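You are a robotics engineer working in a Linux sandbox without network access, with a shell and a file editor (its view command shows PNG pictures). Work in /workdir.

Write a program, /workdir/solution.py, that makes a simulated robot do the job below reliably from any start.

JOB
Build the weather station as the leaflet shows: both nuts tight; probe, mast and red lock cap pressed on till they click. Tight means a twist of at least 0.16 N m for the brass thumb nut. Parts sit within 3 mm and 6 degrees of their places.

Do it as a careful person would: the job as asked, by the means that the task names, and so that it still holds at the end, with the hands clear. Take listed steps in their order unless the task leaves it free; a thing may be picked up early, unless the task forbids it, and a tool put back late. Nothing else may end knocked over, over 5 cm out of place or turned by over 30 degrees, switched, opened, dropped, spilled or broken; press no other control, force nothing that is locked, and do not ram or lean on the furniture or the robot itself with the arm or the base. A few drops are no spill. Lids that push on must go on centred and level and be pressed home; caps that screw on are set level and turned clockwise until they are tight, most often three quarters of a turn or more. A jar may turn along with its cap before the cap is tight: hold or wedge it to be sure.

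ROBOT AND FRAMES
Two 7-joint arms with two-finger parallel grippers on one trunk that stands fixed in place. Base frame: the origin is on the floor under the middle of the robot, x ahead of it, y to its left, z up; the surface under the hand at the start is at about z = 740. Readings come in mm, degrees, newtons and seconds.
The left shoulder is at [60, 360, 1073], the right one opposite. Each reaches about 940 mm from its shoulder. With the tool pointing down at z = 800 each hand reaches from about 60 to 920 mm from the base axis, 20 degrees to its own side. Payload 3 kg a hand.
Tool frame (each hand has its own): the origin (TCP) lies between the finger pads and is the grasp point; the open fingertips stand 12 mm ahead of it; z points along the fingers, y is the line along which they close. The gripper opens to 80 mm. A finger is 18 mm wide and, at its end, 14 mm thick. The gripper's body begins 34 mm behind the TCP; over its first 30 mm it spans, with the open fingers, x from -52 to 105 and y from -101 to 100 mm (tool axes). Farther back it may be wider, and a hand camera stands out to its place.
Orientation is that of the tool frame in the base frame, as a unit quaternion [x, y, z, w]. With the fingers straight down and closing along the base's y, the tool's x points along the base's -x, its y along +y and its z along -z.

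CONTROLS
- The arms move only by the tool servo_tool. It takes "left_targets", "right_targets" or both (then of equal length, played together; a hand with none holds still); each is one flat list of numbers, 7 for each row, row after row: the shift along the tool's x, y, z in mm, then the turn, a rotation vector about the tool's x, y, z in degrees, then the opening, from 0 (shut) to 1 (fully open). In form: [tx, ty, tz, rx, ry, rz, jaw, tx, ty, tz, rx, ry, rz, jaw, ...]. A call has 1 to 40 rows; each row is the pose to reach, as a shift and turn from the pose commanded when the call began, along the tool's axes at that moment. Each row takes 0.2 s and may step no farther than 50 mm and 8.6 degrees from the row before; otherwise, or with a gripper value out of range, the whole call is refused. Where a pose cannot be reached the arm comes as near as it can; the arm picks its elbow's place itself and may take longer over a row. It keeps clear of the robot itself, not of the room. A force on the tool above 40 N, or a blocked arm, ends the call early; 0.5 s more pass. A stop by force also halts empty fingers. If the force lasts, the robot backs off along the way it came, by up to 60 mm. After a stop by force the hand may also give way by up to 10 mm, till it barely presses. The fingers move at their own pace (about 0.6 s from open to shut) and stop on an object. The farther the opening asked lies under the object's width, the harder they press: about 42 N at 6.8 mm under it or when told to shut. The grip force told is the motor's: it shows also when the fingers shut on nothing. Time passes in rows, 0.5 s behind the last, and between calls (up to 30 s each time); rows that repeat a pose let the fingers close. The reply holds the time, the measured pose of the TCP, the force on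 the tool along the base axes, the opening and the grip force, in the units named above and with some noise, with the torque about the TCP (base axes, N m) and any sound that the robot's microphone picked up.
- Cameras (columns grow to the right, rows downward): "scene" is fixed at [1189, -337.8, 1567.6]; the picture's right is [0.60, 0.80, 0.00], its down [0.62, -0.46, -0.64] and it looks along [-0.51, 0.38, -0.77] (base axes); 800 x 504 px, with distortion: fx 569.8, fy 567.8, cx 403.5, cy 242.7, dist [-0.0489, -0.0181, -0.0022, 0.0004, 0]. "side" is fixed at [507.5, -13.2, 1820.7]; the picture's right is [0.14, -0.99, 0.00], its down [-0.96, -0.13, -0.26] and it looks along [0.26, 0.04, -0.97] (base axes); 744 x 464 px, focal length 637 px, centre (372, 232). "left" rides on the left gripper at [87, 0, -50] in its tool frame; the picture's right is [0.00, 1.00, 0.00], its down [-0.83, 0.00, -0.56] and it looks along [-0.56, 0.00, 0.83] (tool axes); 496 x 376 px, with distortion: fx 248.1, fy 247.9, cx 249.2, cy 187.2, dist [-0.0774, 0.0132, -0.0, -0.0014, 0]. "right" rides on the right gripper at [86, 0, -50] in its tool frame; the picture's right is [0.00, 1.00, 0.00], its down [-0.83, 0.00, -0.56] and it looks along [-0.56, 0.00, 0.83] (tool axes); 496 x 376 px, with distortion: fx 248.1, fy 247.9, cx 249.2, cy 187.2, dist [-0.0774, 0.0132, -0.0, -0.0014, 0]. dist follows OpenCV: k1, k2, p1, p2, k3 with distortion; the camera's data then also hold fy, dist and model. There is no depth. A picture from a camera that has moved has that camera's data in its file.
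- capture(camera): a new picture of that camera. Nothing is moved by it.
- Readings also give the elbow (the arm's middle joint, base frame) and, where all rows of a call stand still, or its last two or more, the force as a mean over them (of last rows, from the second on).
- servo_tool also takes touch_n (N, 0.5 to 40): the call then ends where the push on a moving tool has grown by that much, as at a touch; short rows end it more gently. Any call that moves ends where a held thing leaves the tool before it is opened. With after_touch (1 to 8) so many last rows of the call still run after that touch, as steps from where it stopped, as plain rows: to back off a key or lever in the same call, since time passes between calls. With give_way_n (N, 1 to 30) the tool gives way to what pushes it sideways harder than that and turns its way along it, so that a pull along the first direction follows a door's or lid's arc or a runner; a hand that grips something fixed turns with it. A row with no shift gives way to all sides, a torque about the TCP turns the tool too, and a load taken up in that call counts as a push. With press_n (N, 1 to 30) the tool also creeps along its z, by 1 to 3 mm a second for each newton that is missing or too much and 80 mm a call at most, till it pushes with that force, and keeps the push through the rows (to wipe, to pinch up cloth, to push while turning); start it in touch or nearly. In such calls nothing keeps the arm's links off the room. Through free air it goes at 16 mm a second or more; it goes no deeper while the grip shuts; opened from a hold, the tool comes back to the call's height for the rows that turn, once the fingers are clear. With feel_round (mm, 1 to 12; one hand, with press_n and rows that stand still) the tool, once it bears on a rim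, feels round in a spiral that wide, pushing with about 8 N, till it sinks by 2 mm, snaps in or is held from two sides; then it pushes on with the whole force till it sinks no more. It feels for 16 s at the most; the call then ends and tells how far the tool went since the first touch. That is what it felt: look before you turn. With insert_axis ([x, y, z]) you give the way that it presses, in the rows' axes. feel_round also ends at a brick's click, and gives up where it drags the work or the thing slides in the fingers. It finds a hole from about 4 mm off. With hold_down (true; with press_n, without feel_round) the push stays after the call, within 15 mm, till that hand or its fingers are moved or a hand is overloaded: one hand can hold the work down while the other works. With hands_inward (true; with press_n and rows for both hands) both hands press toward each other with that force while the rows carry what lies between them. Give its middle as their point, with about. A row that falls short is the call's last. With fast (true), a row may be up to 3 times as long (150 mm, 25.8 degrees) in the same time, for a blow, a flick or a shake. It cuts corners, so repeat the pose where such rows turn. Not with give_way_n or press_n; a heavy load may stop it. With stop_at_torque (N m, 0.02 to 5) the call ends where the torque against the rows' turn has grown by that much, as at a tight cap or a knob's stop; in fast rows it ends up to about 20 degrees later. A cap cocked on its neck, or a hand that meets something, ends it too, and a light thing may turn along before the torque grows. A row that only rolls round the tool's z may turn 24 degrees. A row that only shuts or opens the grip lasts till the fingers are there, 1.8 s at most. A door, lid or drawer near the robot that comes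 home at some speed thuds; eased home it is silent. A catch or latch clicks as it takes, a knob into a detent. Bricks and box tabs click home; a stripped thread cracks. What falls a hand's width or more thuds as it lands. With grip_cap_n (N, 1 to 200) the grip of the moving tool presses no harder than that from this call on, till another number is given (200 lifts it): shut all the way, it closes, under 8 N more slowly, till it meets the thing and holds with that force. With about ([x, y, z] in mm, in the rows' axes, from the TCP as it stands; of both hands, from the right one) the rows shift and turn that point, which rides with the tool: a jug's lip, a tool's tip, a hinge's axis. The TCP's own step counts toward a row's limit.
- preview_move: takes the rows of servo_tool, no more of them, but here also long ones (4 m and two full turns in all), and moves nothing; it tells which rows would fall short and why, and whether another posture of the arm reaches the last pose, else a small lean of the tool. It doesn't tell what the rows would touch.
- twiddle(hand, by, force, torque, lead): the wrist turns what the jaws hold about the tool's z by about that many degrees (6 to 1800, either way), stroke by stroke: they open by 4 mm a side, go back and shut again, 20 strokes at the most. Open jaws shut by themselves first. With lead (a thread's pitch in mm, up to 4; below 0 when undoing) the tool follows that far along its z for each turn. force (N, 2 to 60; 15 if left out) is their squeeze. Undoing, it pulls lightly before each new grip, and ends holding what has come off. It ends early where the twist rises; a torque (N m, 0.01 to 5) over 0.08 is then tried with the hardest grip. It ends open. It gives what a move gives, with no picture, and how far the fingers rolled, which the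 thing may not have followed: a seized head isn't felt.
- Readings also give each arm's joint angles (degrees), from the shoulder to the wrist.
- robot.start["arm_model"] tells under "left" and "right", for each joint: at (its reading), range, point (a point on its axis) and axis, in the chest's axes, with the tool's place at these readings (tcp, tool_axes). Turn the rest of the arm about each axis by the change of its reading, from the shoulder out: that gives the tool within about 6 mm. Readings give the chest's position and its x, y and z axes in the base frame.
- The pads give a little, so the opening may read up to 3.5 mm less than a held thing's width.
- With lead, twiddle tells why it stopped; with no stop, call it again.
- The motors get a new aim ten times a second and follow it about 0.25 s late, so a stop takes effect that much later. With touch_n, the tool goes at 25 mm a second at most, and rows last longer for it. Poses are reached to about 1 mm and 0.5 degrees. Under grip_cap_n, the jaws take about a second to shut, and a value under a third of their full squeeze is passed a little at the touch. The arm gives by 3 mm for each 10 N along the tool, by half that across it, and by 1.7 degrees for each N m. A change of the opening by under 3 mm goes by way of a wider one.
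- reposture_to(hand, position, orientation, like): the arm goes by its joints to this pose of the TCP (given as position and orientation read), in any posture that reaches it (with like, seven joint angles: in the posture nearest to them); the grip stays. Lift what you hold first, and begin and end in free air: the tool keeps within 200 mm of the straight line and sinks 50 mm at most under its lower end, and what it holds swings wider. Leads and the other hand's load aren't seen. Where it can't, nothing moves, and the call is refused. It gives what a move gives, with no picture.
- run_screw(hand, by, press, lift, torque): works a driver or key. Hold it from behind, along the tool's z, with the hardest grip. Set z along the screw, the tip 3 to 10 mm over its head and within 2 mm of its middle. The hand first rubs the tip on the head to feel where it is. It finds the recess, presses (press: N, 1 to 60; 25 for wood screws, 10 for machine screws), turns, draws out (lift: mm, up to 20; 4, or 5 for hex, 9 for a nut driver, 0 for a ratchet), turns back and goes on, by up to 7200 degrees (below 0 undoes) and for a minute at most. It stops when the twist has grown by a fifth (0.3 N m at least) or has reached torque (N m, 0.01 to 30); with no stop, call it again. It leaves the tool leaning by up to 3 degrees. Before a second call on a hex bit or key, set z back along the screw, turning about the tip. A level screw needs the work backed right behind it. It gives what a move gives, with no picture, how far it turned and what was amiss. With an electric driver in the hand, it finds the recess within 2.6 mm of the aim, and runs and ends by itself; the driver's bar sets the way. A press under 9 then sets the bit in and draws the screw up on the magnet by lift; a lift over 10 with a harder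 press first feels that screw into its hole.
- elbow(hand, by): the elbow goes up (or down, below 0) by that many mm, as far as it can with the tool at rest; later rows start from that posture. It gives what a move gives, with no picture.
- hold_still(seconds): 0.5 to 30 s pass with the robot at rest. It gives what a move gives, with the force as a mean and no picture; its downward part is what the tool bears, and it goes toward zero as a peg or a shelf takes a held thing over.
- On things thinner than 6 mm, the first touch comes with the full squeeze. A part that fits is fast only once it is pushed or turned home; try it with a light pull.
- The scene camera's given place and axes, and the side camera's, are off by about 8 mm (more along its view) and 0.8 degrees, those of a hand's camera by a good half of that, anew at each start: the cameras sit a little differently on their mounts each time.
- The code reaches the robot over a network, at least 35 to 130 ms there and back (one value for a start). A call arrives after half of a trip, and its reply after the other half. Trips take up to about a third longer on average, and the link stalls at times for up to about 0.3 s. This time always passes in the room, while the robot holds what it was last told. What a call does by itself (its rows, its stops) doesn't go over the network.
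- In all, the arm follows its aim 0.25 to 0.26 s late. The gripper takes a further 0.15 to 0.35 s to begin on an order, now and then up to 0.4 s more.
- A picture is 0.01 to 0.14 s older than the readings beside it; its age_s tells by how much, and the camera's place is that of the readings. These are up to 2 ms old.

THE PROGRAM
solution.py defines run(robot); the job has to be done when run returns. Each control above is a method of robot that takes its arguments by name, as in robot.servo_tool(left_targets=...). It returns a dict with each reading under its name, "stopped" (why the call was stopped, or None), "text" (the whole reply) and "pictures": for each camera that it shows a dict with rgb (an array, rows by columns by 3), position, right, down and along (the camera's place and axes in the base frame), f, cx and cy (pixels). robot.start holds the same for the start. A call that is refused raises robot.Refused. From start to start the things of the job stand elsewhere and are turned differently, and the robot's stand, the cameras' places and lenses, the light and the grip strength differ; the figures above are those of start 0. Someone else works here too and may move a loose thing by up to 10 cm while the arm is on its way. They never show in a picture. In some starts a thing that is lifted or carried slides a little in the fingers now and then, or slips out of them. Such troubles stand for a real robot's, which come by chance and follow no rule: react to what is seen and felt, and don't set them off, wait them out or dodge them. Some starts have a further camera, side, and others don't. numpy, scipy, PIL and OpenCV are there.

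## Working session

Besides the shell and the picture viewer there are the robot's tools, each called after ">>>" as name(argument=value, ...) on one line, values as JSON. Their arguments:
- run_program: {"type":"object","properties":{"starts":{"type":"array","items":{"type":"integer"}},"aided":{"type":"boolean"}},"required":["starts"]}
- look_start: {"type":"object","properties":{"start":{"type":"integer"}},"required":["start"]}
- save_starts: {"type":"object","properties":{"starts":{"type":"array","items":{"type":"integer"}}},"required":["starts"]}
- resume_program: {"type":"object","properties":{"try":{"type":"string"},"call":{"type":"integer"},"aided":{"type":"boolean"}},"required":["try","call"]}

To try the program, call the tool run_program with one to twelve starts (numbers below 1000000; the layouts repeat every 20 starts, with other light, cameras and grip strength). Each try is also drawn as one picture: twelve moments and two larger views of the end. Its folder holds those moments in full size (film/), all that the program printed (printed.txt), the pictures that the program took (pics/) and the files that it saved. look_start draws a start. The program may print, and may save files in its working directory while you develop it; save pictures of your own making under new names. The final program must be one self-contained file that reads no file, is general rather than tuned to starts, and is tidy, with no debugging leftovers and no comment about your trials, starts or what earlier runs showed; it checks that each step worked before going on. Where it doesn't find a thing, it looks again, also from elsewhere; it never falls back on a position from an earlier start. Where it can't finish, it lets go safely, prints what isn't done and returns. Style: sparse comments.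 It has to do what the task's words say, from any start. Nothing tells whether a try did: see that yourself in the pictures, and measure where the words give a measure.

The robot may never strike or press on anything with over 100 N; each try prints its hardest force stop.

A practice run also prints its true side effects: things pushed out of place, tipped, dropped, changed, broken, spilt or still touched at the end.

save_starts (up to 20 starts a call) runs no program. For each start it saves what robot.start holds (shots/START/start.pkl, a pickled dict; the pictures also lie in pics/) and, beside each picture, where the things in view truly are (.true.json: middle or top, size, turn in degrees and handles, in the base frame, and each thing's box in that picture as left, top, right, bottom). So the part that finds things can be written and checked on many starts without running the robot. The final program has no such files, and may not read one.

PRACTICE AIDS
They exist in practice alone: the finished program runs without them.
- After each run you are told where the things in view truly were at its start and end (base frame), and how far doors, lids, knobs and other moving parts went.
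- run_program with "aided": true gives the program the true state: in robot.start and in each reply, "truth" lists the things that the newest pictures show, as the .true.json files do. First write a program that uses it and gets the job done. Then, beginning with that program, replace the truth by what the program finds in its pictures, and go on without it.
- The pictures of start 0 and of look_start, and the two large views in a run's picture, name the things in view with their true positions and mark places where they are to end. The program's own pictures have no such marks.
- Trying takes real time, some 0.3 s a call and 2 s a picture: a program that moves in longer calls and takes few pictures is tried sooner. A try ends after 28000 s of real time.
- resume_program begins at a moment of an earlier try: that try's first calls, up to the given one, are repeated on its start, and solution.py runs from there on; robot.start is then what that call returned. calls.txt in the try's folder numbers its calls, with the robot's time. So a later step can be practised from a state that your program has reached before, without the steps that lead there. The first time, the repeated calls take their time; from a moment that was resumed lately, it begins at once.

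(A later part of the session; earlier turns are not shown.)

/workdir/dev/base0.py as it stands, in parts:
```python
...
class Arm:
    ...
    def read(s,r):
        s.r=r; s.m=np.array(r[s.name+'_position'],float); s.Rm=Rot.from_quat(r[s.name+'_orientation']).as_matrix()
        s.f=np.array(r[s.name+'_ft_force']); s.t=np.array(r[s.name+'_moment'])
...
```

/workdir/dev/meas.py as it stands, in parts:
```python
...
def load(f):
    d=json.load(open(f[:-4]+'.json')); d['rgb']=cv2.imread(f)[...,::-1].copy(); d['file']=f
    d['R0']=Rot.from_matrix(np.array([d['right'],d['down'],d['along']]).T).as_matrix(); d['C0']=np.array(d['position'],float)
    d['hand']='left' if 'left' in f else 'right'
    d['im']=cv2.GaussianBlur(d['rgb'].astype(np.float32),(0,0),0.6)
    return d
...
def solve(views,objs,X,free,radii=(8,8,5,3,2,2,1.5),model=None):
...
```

View /tmp/a.png

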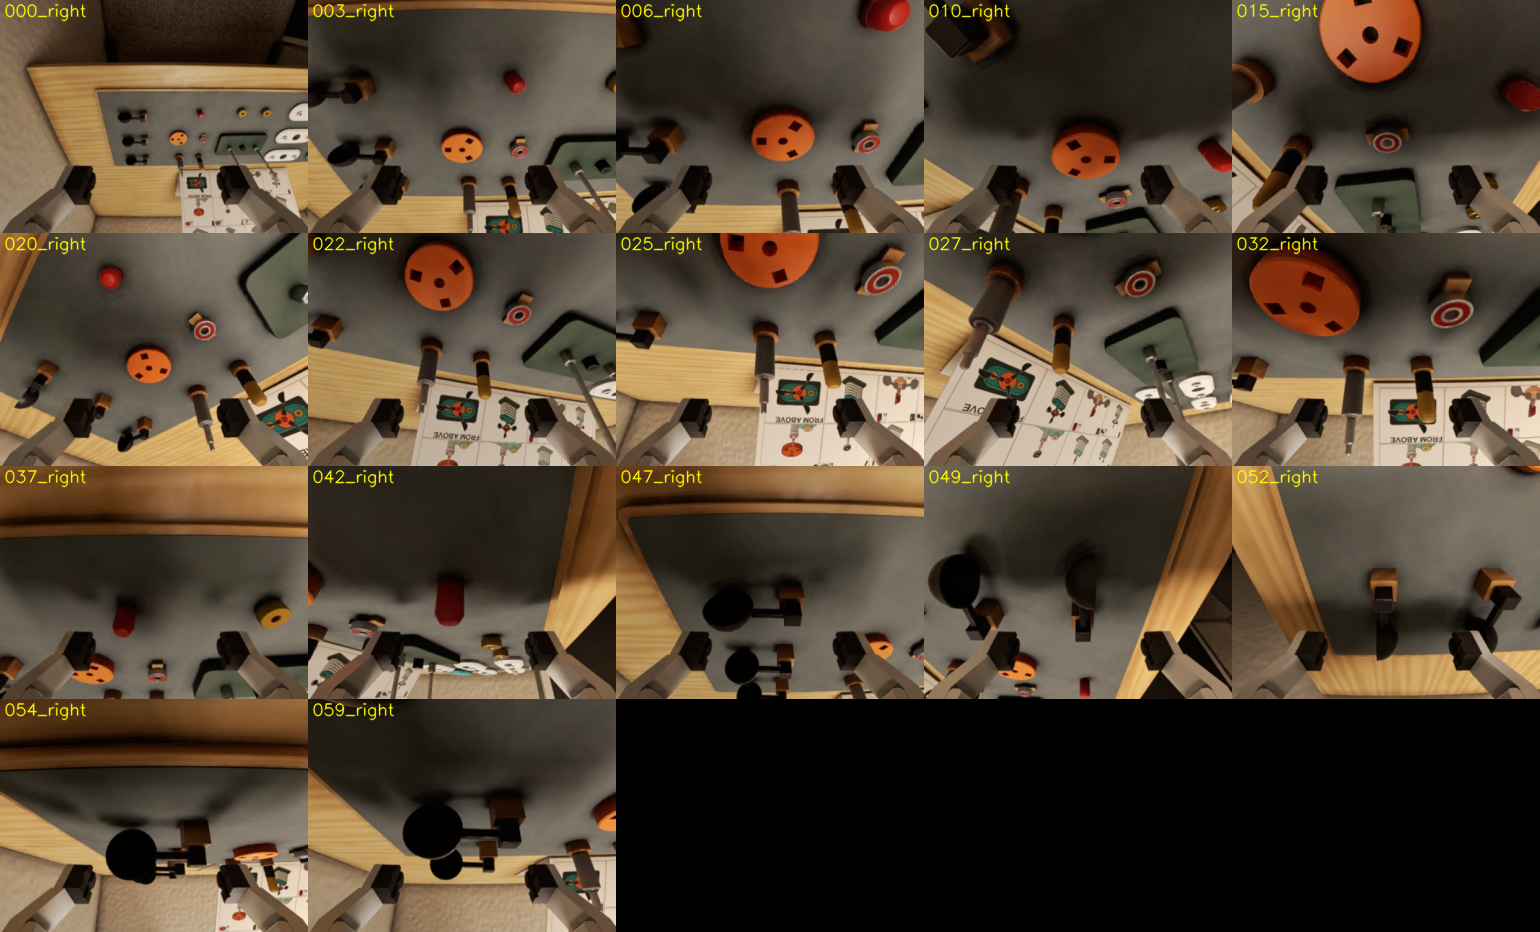

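```bash
mkdir -p /workdir/src && cd /workdir && cat > src/a_geom.py <<'EOF'
"""Builds the weather station: probe, louvre plates, roof, nuts, mast, bearing, hub, cups and cap.

The hand cameras are calibrated on the kit itself, and parts are found by fitting their outlines
to the pictures. Lengths are in mm, angles in degrees, poses are 4x4 matrices.
"""
import itertools

import cv2
import numpy as np
from numpy.linalg import inv, norm
from scipy.spatial import ConvexHull
from scipy.spatial.transform import Rotation

UP = np.array([0.0, 0.0, 1.0])


class Trouble(Exception):
    """A step did not work out."""


# ---------------------------------------------------------------- geometry

def frame(shift=(0, 0, 0), turn=(0, 0, 0)):
    pose = np.eye(4)
    pose[:3, :3] = Rotation.from_rotvec(turn, degrees=True).as_matrix()
    pose[:3, 3] = shift
    return pose


def at(x=0.0, y=0.0, z=0.0, yaw=0.0):
    return frame((x, y, z), (0, 0, yaw))


def tool_pose(position, yaw=0.0, lean=0.0):
    """Fingers down, then leant towards the heading yaw; the camera trails behind."""
    return at(*position, yaw) @ frame(turn=(0, 180 - lean, 0))


def moved(pose, points):
    return points @ pose[:3, :3].T + pose[:3, 3]


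def nudged(pose, shift=(0, 0, 0), turn=(0, 0, 0)):
    """The pose shifted, and turned about its own origin, along the base axes."""
    result = frame(pose[:3, 3] + shift, turn)
    result[:3, :3] = result[:3, :3] @ pose[:3, :3]
    return result


def turn_of(pose):
    return Rotation.from_matrix(pose[:3, :3]).as_rotvec(degrees=True)


def yaw_of(pose):
    return np.degrees(np.arctan2(pose[1, 0] - pose[0, 1], pose[0, 0] + pose[1, 1]))


def tilt_of(pose):
    return np.degrees(np.arccos(np.clip(pose[2, 2], -1, 1)))


def wrap(angle, period=360.0):
    return (angle + period / 2) % period - period / 2


def circle(radius, z, x=0.0, y=0.0):
    n = 4 * int(np.clip(2.5 + radius / 3, 3, 8))
    a = np.arange(n) * 2 * np.pi / n
    radius = radius / (1 - (np.pi / n) ** 2 / 3)
    return np.c_[x + radius * np.cos(a), y + radius * np.sin(a), np.full(n, z)]


def rounded(length, width, radius, z):
    ring = circle(radius, z)
    signs = [(1, 1), (-1, 1), (-1, -1), (1, -1)]
    quarter = len(ring) // 4
    return np.vstack([np.roll(ring, -i * quarter, 0)[:quarter + 1]
                      + [sx * (length / 2 - radius), sy * (width / 2 - radius), 0]
                      for i, (sx, sy) in enumerate(signs)])


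def lathe(*profile, x=0.0):
    return np.vstack([circle(radius, z, x) for radius, z in profile])


def box(xs, ys, zs):
    return np.array(list(itertools.product(xs, ys, zs)), float)


def along(a, b, pitch=2.5):
    """Samples of the segment from a to b: point, direction and the length each stands for."""
    length = norm(b - a)
    n = int(np.ceil(length / pitch))
    return [[*(a + (b - a) * (i + 0.5) / n), *((b - a) / length), length / n] for i in range(n)]


class Solid:
    """A convex piece, with samples of its edges and its skin."""

    def __init__(self, points, colour=None, drawn=True):
        hull = ConvexHull(points)
        normals = hull.equations[:, :3]
        self.colour = colour
        self.planes = np.unique(hull.equations.round(5), axis=0)
        self.middle = (points.min(0) + points.max(0)) / 2
        self.radius = norm(points - self.middle, axis=1).max()
        self.edges = np.array([
            [*sample, *normals[i], *normals[j]]
            for i, corners in enumerate(hull.simplices) for k, j in enumerate(hull.neighbors[i])
            if drawn and j > i and normals[i] @ normals[j] < 0.9999
            for sample in along(*points[np.delete(corners, k)])]).reshape(-1, 13)
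        a, b, c = points[hull.simplices].transpose(1, 0, 2)
        area = np.cumsum(norm(np.cross(b - a, c - a), axis=1)) / 2
        count = np.arange(int(area[-1] / 9) + 8) + 0.5
        face = np.searchsorted(area, count / len(count) * area[-1])
        u, v = np.sqrt(count * 0.7549 % 1)[:, None], (count * 0.5698 % 1)[:, None]
        self.skin = a[face] * (1 - u) + b[face] * u * (1 - v) + c[face] * u * v
        self.normals = normals[face]
        self.cloud = np.vstack([self.skin, points[hull.vertices]])

    def gap(self, points):
        return (points @ self.planes[:, :3].T + self.planes[:, 3]).max(1)

    def hides(self, points, eye, margin):
        start = points @ self.planes[:, :3].T + self.planes[:, 3] - margin
        rate = self.planes[:, :3] @ eye + self.planes[:, 3] - margin - start
        rate[np.abs(rate) < 1e-9] = 1e-9
        cut = -start / rate
        return np.where(rate < 0, cut, 0).max(1).clip(0) < np.where(rate > 0, cut, 1).min(1).clip(None, 1)


class Shape:
    """Convex pieces, and the lines that show on them (rims of holes and the like)."""

    def __init__(self, solids, marks=()):
        self.solids = solids
        self.cloud = np.vstack([s.cloud for s in solids])
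        self.middle = (self.cloud.min(0) + self.cloud.max(0)) / 2
        self.radius = norm(self.cloud - self.middle, axis=1).max()
        self.edges = np.vstack([s.edges for s in solids])
        self.marks = np.array([sample for loop in marks for a, b in zip(loop, np.roll(loop, -1, 0))
                               for sample in along(a, b)]).reshape(-1, 7)

    def outline(self, eye):
        sight = eye - self.edges[:, :3]
        rim = (sight * self.edges[:, 7:10]).sum(1) * (sight * self.edges[:, 10:]).sum(1) < 0
        return np.vstack([self.edges[rim, :7], self.marks])

    def hides(self, points, eye, margin=-0.4):
        hidden = np.zeros(len(points), bool)
        sight = points - eye
        sight /= norm(sight, axis=1)[:, None]
        for solid in self.solids:
            near = norm(np.cross(sight, solid.middle - eye), axis=1) < solid.radius + 2
            if near.any():
                hidden[near] |= solid.hides(points[near], eye, margin)
        return hidden

    def gap(self, points):
        least = 30.0
        for solid in self.solids:
            near = points[norm(points - solid.middle, axis=1) < solid.radius + least]
            if len(near):
                least = min(least, solid.gap(near).min())
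        return least

EOF
cat > src/b_kit.py <<'EOF'

# ---------------------------------------------------------------- the kit and the hand

SPAN = 42.0         # rods, either side of the foot's middle
ROD_TOP = 139.0
SOCKET_RADIUS = 17.8
RODS = (-SPAN, SPAN)
THIRDS = (0, 120, -120)


def cup_bowl():
    rings = np.vstack([circle(18 * np.cos(a), 18 * np.sin(a)) for a in np.radians([0, 22, 45, 68, 85])])
    return moved(frame((46, 0, 6), (-90, 0, 0)), rings)


def hub_socket(angle):
    square = np.array([(1, 1, 0), (-1, 1, 0), (-1, -1, 0), (1, -1, 0)]) * 4.05
    return moved(at(yaw=angle) @ at(SOCKET_RADIUS, 0, 12), square)


SHAPES = {
    'foot': Shape(
        [Solid(np.vstack([rounded(149.4, 84.8, 10, z) for z in (0, 14)]), 'green'),
         Solid(lathe((8, 14), (8, 28)), 'black')]
        + [Solid(lathe((3, 30), (3, ROD_TOP), x=x)) for x in RODS]
        + [Solid(lathe((6.5, 14), (6.5, 30), x=x), drawn=False) for x in RODS]),
    'plate': Shape(
        [Solid(np.vstack([rounded(130, 58, 28.9, 0), rounded(130, 58, 28.9, 7.7),
                          rounded(114, 42, 20.9, 12)]), 'white')]
        + [Solid(lathe((7, 12), (7, 17), x=x), drawn=False) for x in RODS],
        [circle(12.8, 12)] + [circle(3.6, 17, x) for x in RODS]),
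    'roof': Shape(
        [Solid(np.vstack([rounded(130, 58, 28.9, 0), rounded(130, 58, 28.9, 7.7),
                          rounded(114, 42, 20.9, 12)]), 'teal')],
        [circle(5.08, 12)] + [circle(3.6, 12, x) for x in RODS]),
    'nut': Shape([Solid(lathe((11.2, 0), (11.2, 13.3)), 'brass')], [circle(3.9, 13.3)]),
    'probe': Shape([Solid(lathe((7.5, 0), (7.5, 20)), 'black'),
                    Solid(lathe((7.5, 20), (7.5, 44)), 'brass'),
                    Solid(lathe((1.75, -12), (1.75, 0)))]),
    'mast': Shape([Solid(lathe((8.8, 0), (8.8, 40)), 'steel'),
                   Solid(lathe((3.6, 40), (3.6, 62))),
                   Solid(lathe((2.4, 62), (2.4, 70))),
                   Solid(lathe((4.5, -10), (4.5, 0)))]),
    'bearing': Shape([Solid(lathe((11, 0), (11, 7)), 'steel')],
                     [circle(radius, 7) for radius in (4, 5.8, 9.34)]),
    'hub': Shape([Solid(lathe((25.8, 0), (25.8, 12)), 'orange')],
                 [circle(4, 12)] + [hub_socket(a) for a in THIRDS]),
    'cup': Shape([Solid(box((-6, 6), (-6, 6), (0, 13)), 'black'),
                  Solid(box((6, 29), (-2.5, 2.5), (3.5, 8.5)), 'black'),
                  Solid(cup_bowl(), 'black'),
                  Solid(box((-3.65, 3.65), (-3.65, 3.65), (-10, 0)), 'black')]),
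    'cap': Shape([Solid(lathe((7.7, 0), (7.7, 20), (5, 24)), 'red')]),
}

HOLDERS = {
    'probe': Shape([Solid(lathe((11, -14), (11, 0)), 'wood')]),
    'mast': Shape([Solid(lathe((13, -12), (13, 0)), 'wood')]),
    'bearing': Shape([Solid(box((-5.5, 5.5), (-16, 16), (-6, 0)), 'wood')]),
    'cup': Shape([Solid(box((-9, 9), (-9, 9), (-18, 0)), 'wood')]),
}

FINGER = Shape([Solid(box((-9, 9), (0, 14), (-10, 12)), drawn=False),
                Solid(np.vstack([box((-9, 9), (3, 15), (-8,)), box((-10.5, 10.5), (3, 26), (-30, -40))]),
                      drawn=False)])
PALM = Shape([Solid(np.vstack([box((-20, 20), (-101, 101), (-34,)), box((-27, 27), (-103, 103), (-67,)),
                               box((-32, 32), (-103, 103), (-105,))]), drawn=False),
              Solid(box((-52, -20), (-17, 17), (-45, -80)), drawn=False),
              Solid(box((72, 105), (-15, 15), (-34, -66)), drawn=False),
              Solid(np.vstack([box((25, 35), (-8, 8), (-78, -92)), box((80, 95), (-8, 8), (-55, -68))]),
                    drawn=False),
              Solid(lathe((50, -100), (55, -260)), drawn=False)])


def finger_poses(tool, opening):
    return [tool @ at(0, opening / 2), tool @ at(0, -opening / 2, 0, 180)]


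class Part:
    def __init__(self, kind, pose, shape=None):
        self.kind = kind
        self.pose = pose
        self.shape = shape or SHAPES[kind]

    @property
    def position(self):
        return self.pose[:3, 3]

    def cloud(self):
        return moved(self.pose, self.shape.cloud)

EOF
cat > src/c_view.py <<'EOF'

# ---------------------------------------------------------------- pictures

def camera_pose(picture):
    pose = frame(picture['position'])
    axes = np.array([picture['right'], picture['down'], picture['along']]).T
    pose[:3, :3] = Rotation.from_matrix(axes).as_matrix()
    return pose


class Camera:
    """A hand camera: its given mount, and the correction found by calibration."""

    def __init__(self, mount):
        self.mount = mount
        self.fix = np.zeros(9)      # shift, turn, then cx, cy and f
        self.grey = None


class View:
    def __init__(self, picture, camera, opening):
        self.camera = camera
        self.given = camera_pose(picture)
        self.tool = self.given @ inv(camera.mount)
        self.opening = opening
        self.focal = np.array([picture['f'], picture.get('fy', picture['f'])], float)
        self.centre = np.array([picture['cx'], picture['cy']], float)
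        self.dist = np.array(picture.get('dist', [0] * 5), float)
        self.rgb = cv2.GaussianBlur(np.asarray(picture['rgb'], np.float32), (0, 0), 0.7)
        self.size = np.array(self.rgb.shape[1::-1])
        soft = np.log(cv2.GaussianBlur(self.rgb, (0, 0), 0.6) + 20)
        gx, gy = (cv2.Sobel(soft, -1, dx, 1 - dx) / 8 for dx in (1, 0))
        xx, yy, xy = (gx * gx).sum(2), (gy * gy).sum(2), (gx * gy).sum(2)
        scale = cv2.dilate(xx + yy, np.ones((5, 5))) + 0.04 ** 2
        self.grain = np.dstack([xx - yy, 2 * xy]) / scale[..., None]

    @property
    def pose(self):
        return self.given @ frame(self.camera.fix[:3], self.camera.fix[3:6])

    @property
    def eye(self):
        return self.pose[:3, 3]

    def project(self, points):
        pose, fix = self.pose, self.camera.fix
        local = (points - pose[:3, 3]) @ pose[:3, :3]
        depth = np.maximum(local[..., 2], 1)
        x, y = (local[..., 0] / depth).clip(-2, 2), (local[..., 1] / depth).clip(-2, 2)
        k1, k2, p1, p2, _ = self.dist
        r2 = np.minimum(x * x + y * y, 2.5)
        gain = 1 + k1 * r2 + k2 * r2 * r2
        flat = np.stack([x * gain + 2 * p1 * x * y + p2 * (r2 + 2 * x * x),
                         y * gain + 2 * p2 * x * y + p1 * (r2 + 2 * y * y)], -1)
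        return flat * (self.focal + fix[8]) + self.centre + fix[6:8]

    def sample(self, image, pixels):
        columns, rows = np.rint(pixels).astype(int).clip(0, self.size - 1).T
        return image[rows.T, columns.T]

    def sees(self, points, things=()):
        """Which points lie in the picture, behind neither the hand nor the things."""
        pixels = self.project(points)
        eye = self.eye
        seen = ((pixels > 4) & (pixels < self.size - [5, 16])).all(1)
        seen &= (points - eye) @ self.pose[:3, 2] > 15
        blockers = [(FINGER, pose, 1.5) for pose in finger_poses(self.tool, self.opening)]
        for shape, pose, margin in blockers + [(t.shape, t.pose, -0.4) for t in things]:
            if seen.any():
                back = inv(pose)
                seen[seen] = ~shape.hides(moved(back, points[seen]), moved(back, eye), margin)
        return seen

    def outline(self, part, things=()):
        """The part's visible edge points, their normals in the picture and their lengths in pixels."""
        edges = part.shape.outline(moved(inv(part.pose), self.eye))
        points = moved(part.pose, edges[:, :3])
        seen = self.sees(points, [part] + [t for t in things if t is not part])
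        points, edges = points[seen], edges[seen]
        run = (self.project(points + 0.1 * edges[:, 3:6] @ part.pose[:3, :3].T) - self.project(points)) * 10
        length = norm(run, axis=1) + 1e-9
        return points, run[:, ::-1] * [1, -1] / length[:, None], length * edges[:, 6]

    def edge_match(self, points, normals, weights):
        """How well edges of the picture run along the points; these may come in batches."""
        double = np.c_[normals[:, 0] ** 2 - normals[:, 1] ** 2, 2 * normals[:, 0] * normals[:, 1]]
        match = (self.sample(self.grain, self.project(points)) * double).sum(-1)
        return match @ weights

    def find_edges(self, pixels, normals, reach):
        """The distance along each normal to the best edge within reach, and its contrast."""
        steps = np.arange(-np.ceil(reach) - 1.5, np.ceil(reach) + 1.6, 0.5)
        line = (pixels[:, None] + normals[:, None] * steps[:, None]).astype(np.float32)
        profile = cv2.remap(self.rgb, line[..., 0], line[..., 1], cv2.INTER_CUBIC,
                            borderMode=cv2.BORDER_REPLICATE)
        slope = norm(profile[:, 2:] - profile[:, :-2], axis=2)
        left, mid, right = slope[:, :-2], slope[:, 1:-1], slope[:, 2:]
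        steps = steps[2:-2]
        contrast = mid * ((mid >= left) & (mid > right)) / (profile[:, 2:-2].mean(2) + 20)
        best = np.arange(len(pixels)), np.argmax(np.sqrt(contrast) * np.exp(-0.5 * (steps / reach) ** 2), 1)
        bend = np.minimum(left[best] - 2 * mid[best] + right[best], -1e-6)
        return steps[best[1]] + (0.25 * (left[best] - right[best]) / bend).clip(-0.5, 0.5), contrast[best]


FLAT = np.eye(6)[[0, 1, 5]]     # freedoms: shifts in mm, then turns in degrees, along the base axes
SLIDE = np.eye(6)[:2]
FREE = np.eye(6)
FIX_SPREAD = np.array([6, 6, 6, 0.7, 0.7, 0.7, 1.5, 1.5, 1.0])


class Body:
    """Parts that move as one during a fit; each row of freedoms is a motion of one expected spread."""

    def __init__(self, parts, freedoms):
        self.parts = parts
        self.freedoms = np.asarray(freedoms, float).reshape(-1, 6)
        self.travel = np.zeros(len(self.freedoms))

    def step(self, amounts):
        self.travel += amounts
        motion = amounts @ self.freedoms
        change = nudged(self.parts[0].pose, motion[:3], motion[3:]) @ inv(self.parts[0].pose)
        for part in self.parts:
            part.pose = change @ part.pose


def fit(views, bodies, things=(), reaches=(3, 2, 1.5, 1.5), camera=None):
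    """Moves the bodies until their outlines lie on the pictures' edges; returns the share that do.

    With a camera, its correction and the bodies' common height are fitted as well.
    """
    ends = np.cumsum([0] + [len(body.freedoms) for body in bodies])
    share = 0.0
    for reach in reaches:
        rows, misses, weights = [], [], []
        for view, (i, body) in itertools.product(views, enumerate(bodies)):
            for part in body.parts:
                points, normals, lengths = view.outline(part, things)
                if len(points) < 4:
                    continue
                pixels = view.project(points)
                miss, contrast = view.find_edges(pixels, normals, reach)
                pull = np.stack([((view.project(points + 0.05 * axis) - pixels) * normals).sum(1) * 20
                                 for axis in np.eye(3)], 1)
                swing = np.radians(np.cross(points - body.parts[0].position, pull))
                row = np.zeros((len(points), ends[-1] + (10 if camera else 0)))
                row[:, ends[i]:ends[i + 1]] = np.c_[pull, swing] @ body.freedoms.T
                if camera:
                    axes = view.pose[:3, :3]
                    zoom = ((pixels - view.centre) / view.focal * normals).sum(1)
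                    row[:, -10:-1] = FIX_SPREAD * np.c_[
                        -pull @ axes, -np.radians(np.cross(points - view.eye, pull)) @ axes, normals, zoom]
                    row[:, -1] = pull[:, 2] * 10
                rows.append(row)
                misses.append(np.where(contrast > 0.04, miss, 99))
                weights.append(np.c_[lengths, np.minimum(lengths, 3) * np.minimum(contrast / 0.2, 1)])
        if not rows:
            return 0.0
        rows, misses, (lengths, weights) = np.vstack(rows), np.concatenate(misses), np.vstack(weights).T
        prior = np.concatenate([body.travel for body in bodies]
                               + ([camera.fix / FIX_SPREAD, [0]] if camera else []))
        step = np.zeros(len(prior))
        for _ in range(6):
            trust = weights / (1 + ((misses - rows @ step) / (0.2 + reach / 4)) ** 2) ** 2
            step = np.linalg.solve(rows.T @ (rows * trust[:, None]) + np.eye(len(step)),
                                   rows.T @ (trust * misses) - prior)
        for i, body in enumerate(bodies):
            body.step(step[ends[i]:ends[i + 1]])
        if camera:
            camera.fix = camera.fix + step[-10:-1] * FIX_SPREAD
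            for part in (part for body in bodies for part in body.parts):
                part.pose = nudged(part.pose, step[-1] * 10 * UP)
        share = lengths @ (np.abs(misses - rows @ step) < 1.0) / lengths.sum()
    return share

EOF
cat > dev/h.py <<'EOF'
import sys,json,glob,pickle,os,time
import numpy as np,cv2
np.set_printoptions(precision=2,suppress=True,linewidth=200)
for _f in sorted(glob.glob('/workdir/src/*.py')): exec(compile(open(_f).read(),_f,'exec'))
def loadpic(f):
    d=json.load(open(f[:-4]+'.json')); d['rgb']=cv2.imread(f)[...,::-1].copy(); return d
def start(i): return pickle.load(open(f'/workdir/shots/{i%20}/start.pkl','rb'))
def truth(i):
    out=[]
    for f in sorted(glob.glob(f'/workdir/shots/{i%20}/pics/*.true.json')):
        for t in json.load(open(f))['things']:
            if not any(t['name']==o['name'] and t['centre']==o['centre'] for o in out): out.append(t)
    return out
KIND={'station foot':('foot',69.5),'louvre plate':('plate',8),'shield roof':('roof',6),'rotor bearing':('bearing',3),'rotor hub':('hub',6),'wind cup':('cup',6),'humidity probe':('probe',16),'brass thumb nut':('nut',6),'rotor mast':('mast',30),'lock cap':('cap',12)}
def true_parts(i):
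    out=[]
    for t in truth(i):
        if t['name'] not in KIND: continue
        k,h=KIND[t['name']]; T=at(*t['centre'],t['yaw'])@at(0,0,-h)
        if k=='foot': T[2,3]=749
        if k=='cup': T=T@at(-29,-6.5,0)
        out.append(Part(k,T))
    return out
def cams(i):
    s=start(i); out={}
    for h in ('left','right'):
        T=frame(s[h+'_position']); T[:3,:3]=Rotation.from_quat(s[h+'_orientation']).as_matrix()
        out[h]=Camera(inv(T)@camera_pose(s['pictures'][h]))
    return out
def views(run,cam,opening=80):
    out={}
    for f in sorted(glob.glob(f'/workdir/runs/{run}/pics/*.png')):
        n=os.path.basename(f)[:-4]; h=n.split('_')[1]
        if h in cam:
            p=loadpic(f); v=View(p,cam[h],opening); v.raw=p['rgb']; v.hand=h; v.name=n; out[n]=v
    return out
def draw(v,parts,things=(),sc=4,pad=12,full=False,gamma=0.6,extra=None):
    P=[v.outline(p,things)[0] for p in parts]+([extra] if extra is not None else [])
    uv=v.project(np.vstack(P))
    if full or len(uv)==0: lo,hi=np.zeros(2,int),v.size
    else: lo=np.maximum(uv.min(0)-pad,0).astype(int); hi=np.minimum(uv.max(0)+pad,v.size).astype(int)
    im=cv2.resize(v.raw[lo[1]:hi[1],lo[0]:hi[0],::-1],None,fx=sc,fy=sc,interpolation=cv2.INTER_CUBIC)
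    im=(255*(im/255.)**gamma).astype(np.uint8)
    for p in (uv-lo+.5)*sc-.5: cv2.circle(im,tuple(np.round(p*16).astype(int).tolist()),int(10+2*sc),(0,255,0),-1,cv2.LINE_AA,4)
    return im
def sheet(ims,out='/tmp/a.png',W=1600):
    x=y=h=0; pos=[]
    for i in ims:
        if x+i.shape[1]>W: x=0;y+=h+2;h=0
        pos.append((x,y)); x+=i.shape[1]+2; h=max(h,i.shape[0])
    o=np.zeros((y+h,max(p[0]+i.shape[1] for p,i in zip(pos,ims)),3),np.uint8)
    for (x,y),i in zip(pos,ims): o[y:y+i.shape[0],x:x+i.shape[1]]=i
    cv2.imwrite(out,o)
def cal0():
    X=pickle.load(open('/workdir/dev/X.pkl','rb')); c=cams(0)
    for h in c: c[h].fix[:6]=[X[h+str(i)] for i in range(6)]
    return c
EOF
cat > dev/t1.py <<'EOF'
from h import *
c=cal0(); V=views('005_start0',c); P=true_parts(0); P.append(Part('cap',at(670,-112,749)))
H=[Part('holder',p.pose.copy(),HOLDERS[p.kind]) for p in P if p.kind in HOLDERS]
for h in c:
    vs=[v for v in V.values() if v.hand==h and v.name[:3]!='000']
    ps=[p for p in P if p.kind in (('plate','roof','nut') if h=='left' else ('hub','bearing'))]
    t=time.time(); s=fit(vs,[Body([p],FLAT*10) for p in ps],P+H,camera=c[h]); print(h,s,c[h].fix,ps[0].position,time.time()-t)
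    for p in ps: p.pose[2,3]=755 if p.kind=='bearing' else 749
    c[h].fix[:6]=cal0()[h].fix[:6]; c[h].fix[6:]=0
vs=[v for v in V.values() if v.name[:3]!='000']
for p in P:
    s=fit([v for v in vs if norm(v.eye-p.position)<220],[Body([p],FLAT*10)],P+H,reaches=(5,3,2,1.5)); print(p.kind,round(s,2),p.position,yaw_of(p.pose).round(1))
pickle.dump([(p.kind,p.pose) for p in P],open('P0.pkl','wb'))
by=lambda k:[p for p in P if p.kind==k]
H=[Part('holder',p.pose.copy(),HOLDERS[p.kind]) for p in P if p.kind in HOLDERS]
near=lambda p:[h for h in H if norm(h.position-p.position)<3]
ims=[]
for n,k,i in (('027_right','mast',0),('027_right','probe',0),('032_right','bearing',0),('042_right','cap',0),('037_right','cap',0),('047_right','cup',0),('049_right','cup',1),('052_right','cup',1),('086_left','nut',0),('079_left','roof',0),('093_left','foot',0)):
    p=by(k)[i]; ims.append(draw(V[n],[p]+near(p),P+H,sc=3 if k not in('roof','foot') else 2))
v=V['037_right']; ims.append(draw(v,[],sc=1.3,full=True,extra=np.vstack([moved(T,FINGER.cloud[::3]) for T in finger_poses(v.tool,80)])))
sheet(ims)
EOF
cd dev && python3 t1.py
```

```text
left 0.8618344158065849 [-2.11  6.7  -4.38  0.    0.03  0.35 -1.13 -0.35  0.02] [667.37 212.54 748.69] 3.4698715209960938
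right 0.8817122548430374 [-1.82  0.04  3.52 -0.28  0.    0.   -1.24 -0.77  0.53] [764.4  -85.8  756.07] 1.3248364925384521
foot 0.76 [788.42  38.45 749.  ] -89.5
plate 0.81 [667.48 212.59 749.  ] -89.7
plate 0.87 [757.51 213.19 749.  ] -89.6
plate 0.82 [850.   214.06 749.  ] -86.0
plate 0.9 [665.98 377.73 749.  ] -89.5
plate 0.77 [756.2  378.36 749.  ] -89.6
roof 0.74 [846.54 378.97 749.  ] -90.1
bearing 0.87 [764.54 -85.69 755.  ] -89.8
hub 0.83 [ 760.05 -160.91  749.  ] -89.6
cup 0.47 [ 673.03 -261.85  767.  ] -93.3
cup 0.48 [ 757.7  -261.23  767.  ] -93.6
cup 0.57 [ 846.77 -261.51  767.  ] -95.3
probe 0.81 [844.76 -85.07 763.  ] -88.9
nut 0.69 [668.33  72.73 749.  ] -92.6
nut 0.74 [668.71   2.87 749.  ] -90.6
mast 0.86 [ 845.1  -150.29  761.  ] -97.0
cap 0.85 [ 669.45 -111.59  749.  ] -0.3
```

View /tmp/a.png

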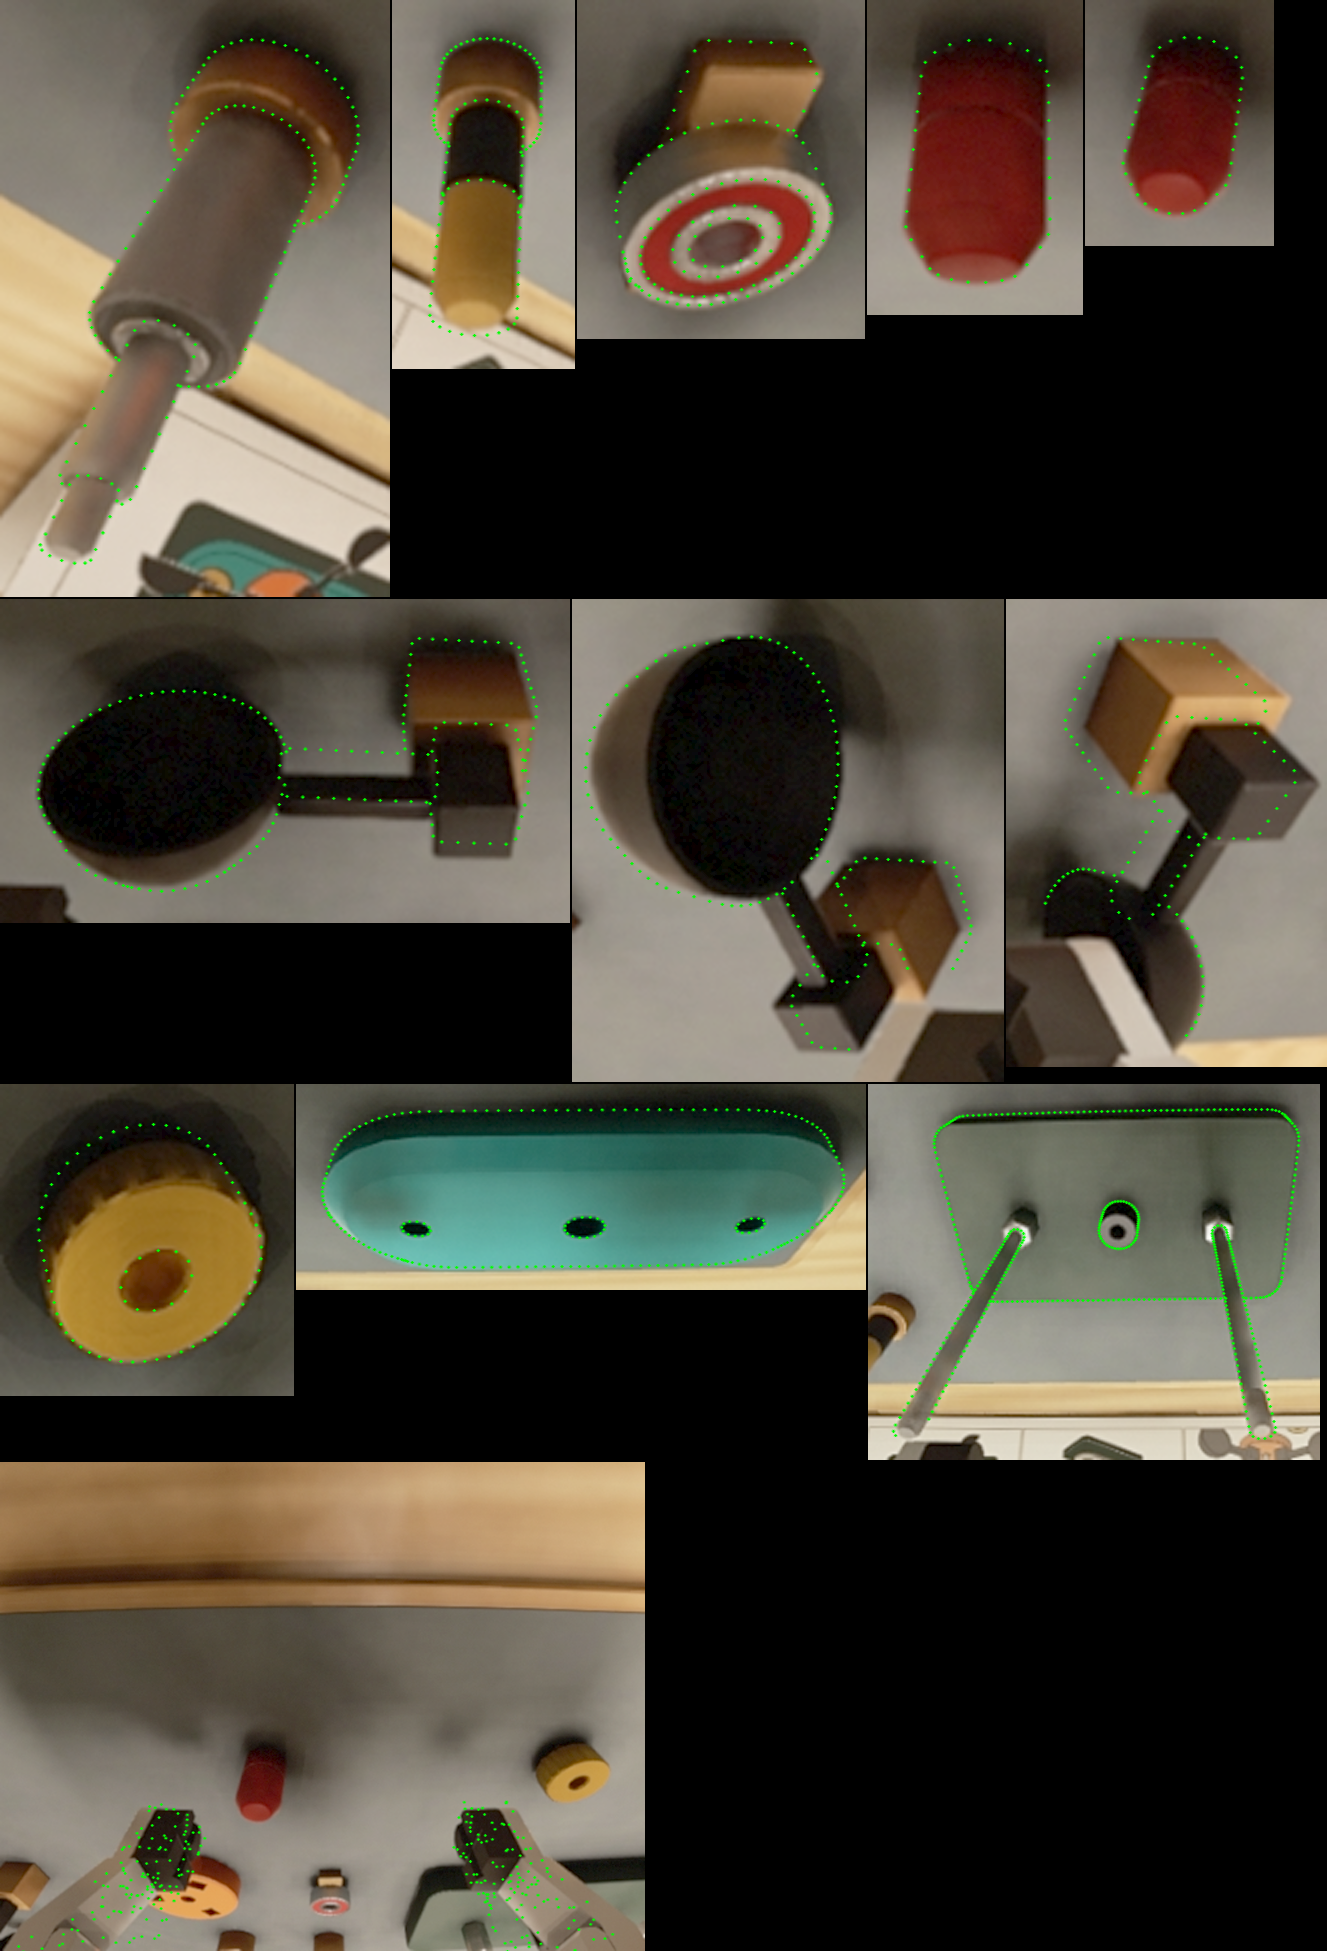

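```bash
cd /workdir/dev && cat > dimfit.py <<'EOF'
from h import *
def dimfit(build,X,poses,vs,things=(),sig=(2,1,0.7),free=FLAT,keys=None,maxd=200):
    parts=[Part('x',T.copy(),build(X)) for T in poses]
    keys=keys or list(X)
    for s in sig:
        for p in parts: fit([v for v in vs if norm(v.eye-p.position)<maxd],[Body([p],free*10)],things,reaches=(s*2,s*1.5))
        obs=[]
        for p in parts:
            for v in vs:
                if norm(v.eye-p.position)>maxd: continue
                P,n,l=v.outline(p,things)
                if len(P)<8: continue
                uv=v.project(P); m,c=v.find_edges(uv,n,s*2); ok=c>0.05
                obs.append((v,p,(uv+n*m[:,None])[ok],n[ok],np.minimum(l,3)[ok]))
        from scipy.spatial import cKDTree
        def res(X,ds=None):
            sh=build(X); out=[]
            for v,p,m,n,l in obs:
                T=p.pose if ds is None else nudged(p.pose,ds[parts.index(p)][:3],ds[parts.index(p)][3:])
                e=sh.outline(moved(inv(T),v.eye)); a=v.project(moved(T,e[:,:3])); t=v.project(moved(T,e[:,:3]+.1*e[:,3:6]))-a; t/=norm(t,axis=1)[:,None]+1e-9
                nn=t[:,::-1]*[1,-1]; d2=lambda n:np.c_[n[:,0]**2-n[:,1]**2,2*n[:,0]*n[:,1]]*4
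                _,i=cKDTree(np.c_[a,d2(nn)]).query(np.c_[m,d2(n)])
                out.append(((a[i]-m)*nn[i]).sum(1)*np.sign((nn[i]*n).sum(1)))
            return np.concatenate(out)
        w0=np.concatenate([o[4] for o in obs]); r=res(X); J=[]
        for k in keys: J.append((res({**X,k:X[k]+0.05})-r)/0.05)
        for i in range(len(parts)):
            for f in free:
                ds=np.zeros((len(parts),6)); ds[i]=f*.05; J.append((res(X,ds)-r)/.05)
        J=np.array(J).T; w0=w0*(np.abs(J).max(1)<8); d=np.zeros(J.shape[1])
        for _ in range(8):
            w=w0/(1+((r+J@d)/(s*.7))**2)**2; d=-np.linalg.solve(J.T@(J*w[:,None])+np.eye(len(d))*.5,J.T@(w*r))
        for k,x in zip(keys,d): X[k]=round(float(X[k]+x),2)
        sh=build(X); d=d[len(keys):].reshape(len(parts),-1)
        for p,x in zip(parts,d): p.shape=sh; m=x@free; p.pose=nudged(p.pose,m[:3],m[3:])
    print(X,'med',np.median(np.abs(r)).round(2),[(p.position,yaw_of(p.pose).round(1),tilt_of(p.pose).round(1)) for p in parts])
    return parts
EOF
cat > t2.py <<'EOF'
from dimfit import *
c=cal0(); V=views('005_start0',c); vs=[v for v in V.values() if v.name[:3]!='000']
P=[Part(k,T) for k,T in pickle.load(open('P0.pkl','rb'))]
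def cup(X):
    rings=np.vstack([circle(X['R']*np.cos(a),X['R']*np.sin(a)) for a in np.radians([0,18,36,54,72,86])])
    return Shape([Solid(box((-X['bx'],X['bx']),(-X['by'],X['by']),(X['b0'],X['b1']))),Solid(box((6,29),(-X['aw'],X['aw']),(X['a0'],X['a1']))),Solid(moved(frame((X['L'],X['off'],X['cz']),(-90,0,0)),rings)),Solid(box((-X['h'],X['h']),(-X['h'],X['h']),(-18,X['h1'])))])
X=dict(R=18,bx=6,by=6,b0=0,b1=13,aw=2.5,a0=3.5,a1=8.5,L=46,off=-5,cz=6,h=8,h1=-1)
poses=[at(x,y,767,-89.7) for x,y in ((676.3,-261.7),(761.3,-261.3),(846.3,-260.8))]
ps=dimfit(cup,X,poses,vs,sig=(3,2,2,1.5,1,1,.7),maxd=170)
ims=[draw(V[n],[ps[i]],sc=3) for n,i in (('047_right',0),('049_right',0),('049_right',1),('052_right',0),('052_right',1),('054_right',0),('059_right',0))]
sheet(ims)
by=lambda k:[p.pose for p in P if p.kind==k]
dimfit(lambda X:Shape([Solid(lathe((X['r'],0),(X['r'],X['h']),(X['r2'],24)))]),dict(r=7.7,h=20,r2=5),by('cap'),vs,free=SLIDE)
dimfit(lambda X:Shape([Solid(lathe((X['r'],0),(X['r'],X['z1']))),Solid(lathe((X['r1'],X['z1']),(X['r1'],X['h']),(X['r2'],44))),Solid(lathe((X['R'],-14),(X['R'],X['H'])))]),dict(r=7.5,r1=7.5,z1=20,h=41,r2=5,R=11,H=0),by('probe'),vs,free=SLIDE)
dimfit(lambda X:Shape([Solid(lathe((X['r'],0),(X['r'],X['h']))),Solid(lathe((X['r1'],40),(X['r1'],X['h1']))),Solid(lathe((X['r2'],62),(X['r2'],69),(1.7,70))),Solid(lathe((X['R'],-12),(X['R'],X['H'])))]),dict(r=8.8,h=40,r1=3.6,h1=62,r2=2.4,R=13,H=0),by('mast'),vs,free=SLIDE)
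dimfit(lambda X:Shape([Solid(lathe((X['r'],0),(X['r'],X['h'])))],[circle(X['r2'],X['h'])]),dict(r=11.2,h=13.3,r2=3.9),by('nut'),vs,free=SLIDE)
dimfit(lambda X:Shape([Solid(lathe((X['r'],0),(X['r'],X['h'])))],[circle(X['r2'],X['h'])]+[hub_socket(a) for a in THIRDS]),dict(r=25.8,h=12,r2=4),by('hub'),vs)
dimfit(lambda X:Shape([Solid(np.vstack([rounded(X['L'],X['W'],X['W']/2-.1,z) for z in (0,X['h'])]+[rounded(X['L']-2*X['i'],X['W']-2*X['i'],X['W']/2-.1-X['i'],12)]))],[circle(X['R'],X['H'])]+[circle(X['r'],X['H2'],x) for x in RODS]),dict(L=130,W=58,h=7.7,i=8,R=12.8,H=12,r=3.6,H2=17),[by('plate')[i] for i in (0,1,3,4)],vs)
dimfit(lambda X:Shape([Solid(np.vstack([rounded(X['L'],X['W'],X['W']/2-.1,z) for z in (0,X['h'])]+[rounded(X['L']-2*X['i'],X['W']-2*X['i'],X['W']/2-.1-X['i'],12)]))],[circle(X['R'],X['H'])]+[circle(X['r'],X['H'],x) for x in RODS]),dict(L=130,W=58,h=7.7,i=8,R=5,H=12,r=3.6),by('roof'),vs)
dimfit(lambda X:Shape([Solid(np.vstack([rounded(X['L'],X['W'],X['c'],z) for z in (0,X['h'])])),Solid(lathe((X['s'],14),(X['s'],X['sh'])))]+[Solid(lathe((X['r'],30),(X['r'],X['top']),(1.5,139),x=x)) for x in RODS],[circle(X['sr'],X['sh'])]),dict(L=149.4,W=84.8,c=10,h=14,s=8,sh=28,r=3,top=137,sr=3),by('foot'),vs,maxd=260)
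EOF
python3 t2.py
```

```text
{'R': 17.7, 'bx': 5.59, 'by': 5.77, 'b0': 0.99, 'b1': 14.04, 'aw': 2.75, 'a0': 4.75, 'a1': 8.56, 'L': 46.5, 'off': -6.15, 'cz': 5.86, 'h': 9.15, 'h1': 0.08} med 0.38 [(array([ 675.52, -261.63,  767.  ]), np.float64(-89.6), np.float64(0.0)), (array([ 760.8 , -261.03,  767.  ]), np.float64(-90.1), np.float64(0.0)), (array([ 846.3, -260.8,  767. ]), np.float64(-89.7), np.float64(0.0))]
{'r': 7.51, 'h': 19.62, 'r2': 5.24} med 0.34 [(array([ 669.46, -111.56,  749.  ]), np.float64(-0.3), np.float64(0.0))]
{'r': 7.67, 'r1': 7.49, 'z1': 19.55, 'h': 39.69, 'r2': 4.92, 'R': 10.88, 'H': -0.33} med 0.26 [(array([845.26, -84.69, 763.  ]), np.float64(-88.9), np.float64(0.0))]
{'r': 8.74, 'h': 40.31, 'r1': 3.66, 'h1': 61.71, 'r2': 2.26, 'R': 12.81, 'H': 0.91} med 0.25 [(array([ 845.15, -150.25,  761.  ]), np.float64(-97.0), np.float64(0.0))]
{'r': 11.13, 'h': 13.79, 'r2': 3.83} med 0.42 [(array([667.93,  72.57, 749.  ]), np.float64(-92.6), np.float64(0.0)), (array([668.38,   3.27, 749.  ]), np.float64(-90.6), np.float64(0.0))]
{'r': 25.6, 'h': 11.97, 'r2': 4.04} med 0.32 [(array([ 760.08, -160.93,  749.  ]), np.float64(-89.6), np.float64(0.0))]
{'L': 129.47, 'W': 57.87, 'h': 7.57, 'i': 5.58, 'R': 12.81, 'H': 12.18, 'r': 3.71, 'H2': 17.13} med 0.18 [(array([667.47, 212.6 , 749.  ]), np.float64(-89.6), np.float64(0.0)), (array([757.42, 213.11, 749.  ]), np.float64(-89.7), np.float64(0.0)), (array([666.04, 377.58, 749.  ]), np.float64(-89.7), np.float64(0.0)), (array([756.32, 378.17, 749.  ]), np.float64(-89.7), np.float64(0.0))]
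{'L': 129.66, 'W': 57.65, 'h': 7.43, 'i': 5.02, 'R': 5.12, 'H': 11.98, 'r': 3.63} med 0.19 [(array([846.48, 378.79, 749.  ]), np.float64(-89.8), np.float64(0.0))]
{'L': 147.87, 'W': 83.2, 'c': 7.02, 'h': 14.47, 's': 7.85, 'sh': 27.92, 'r': 2.89, 'top': 138.0, 'sr': 3.46} med 0.36 [(array([788.53,  38.47, 749.  ]), np.float64(-89.6), np.float64(0.0))]
```

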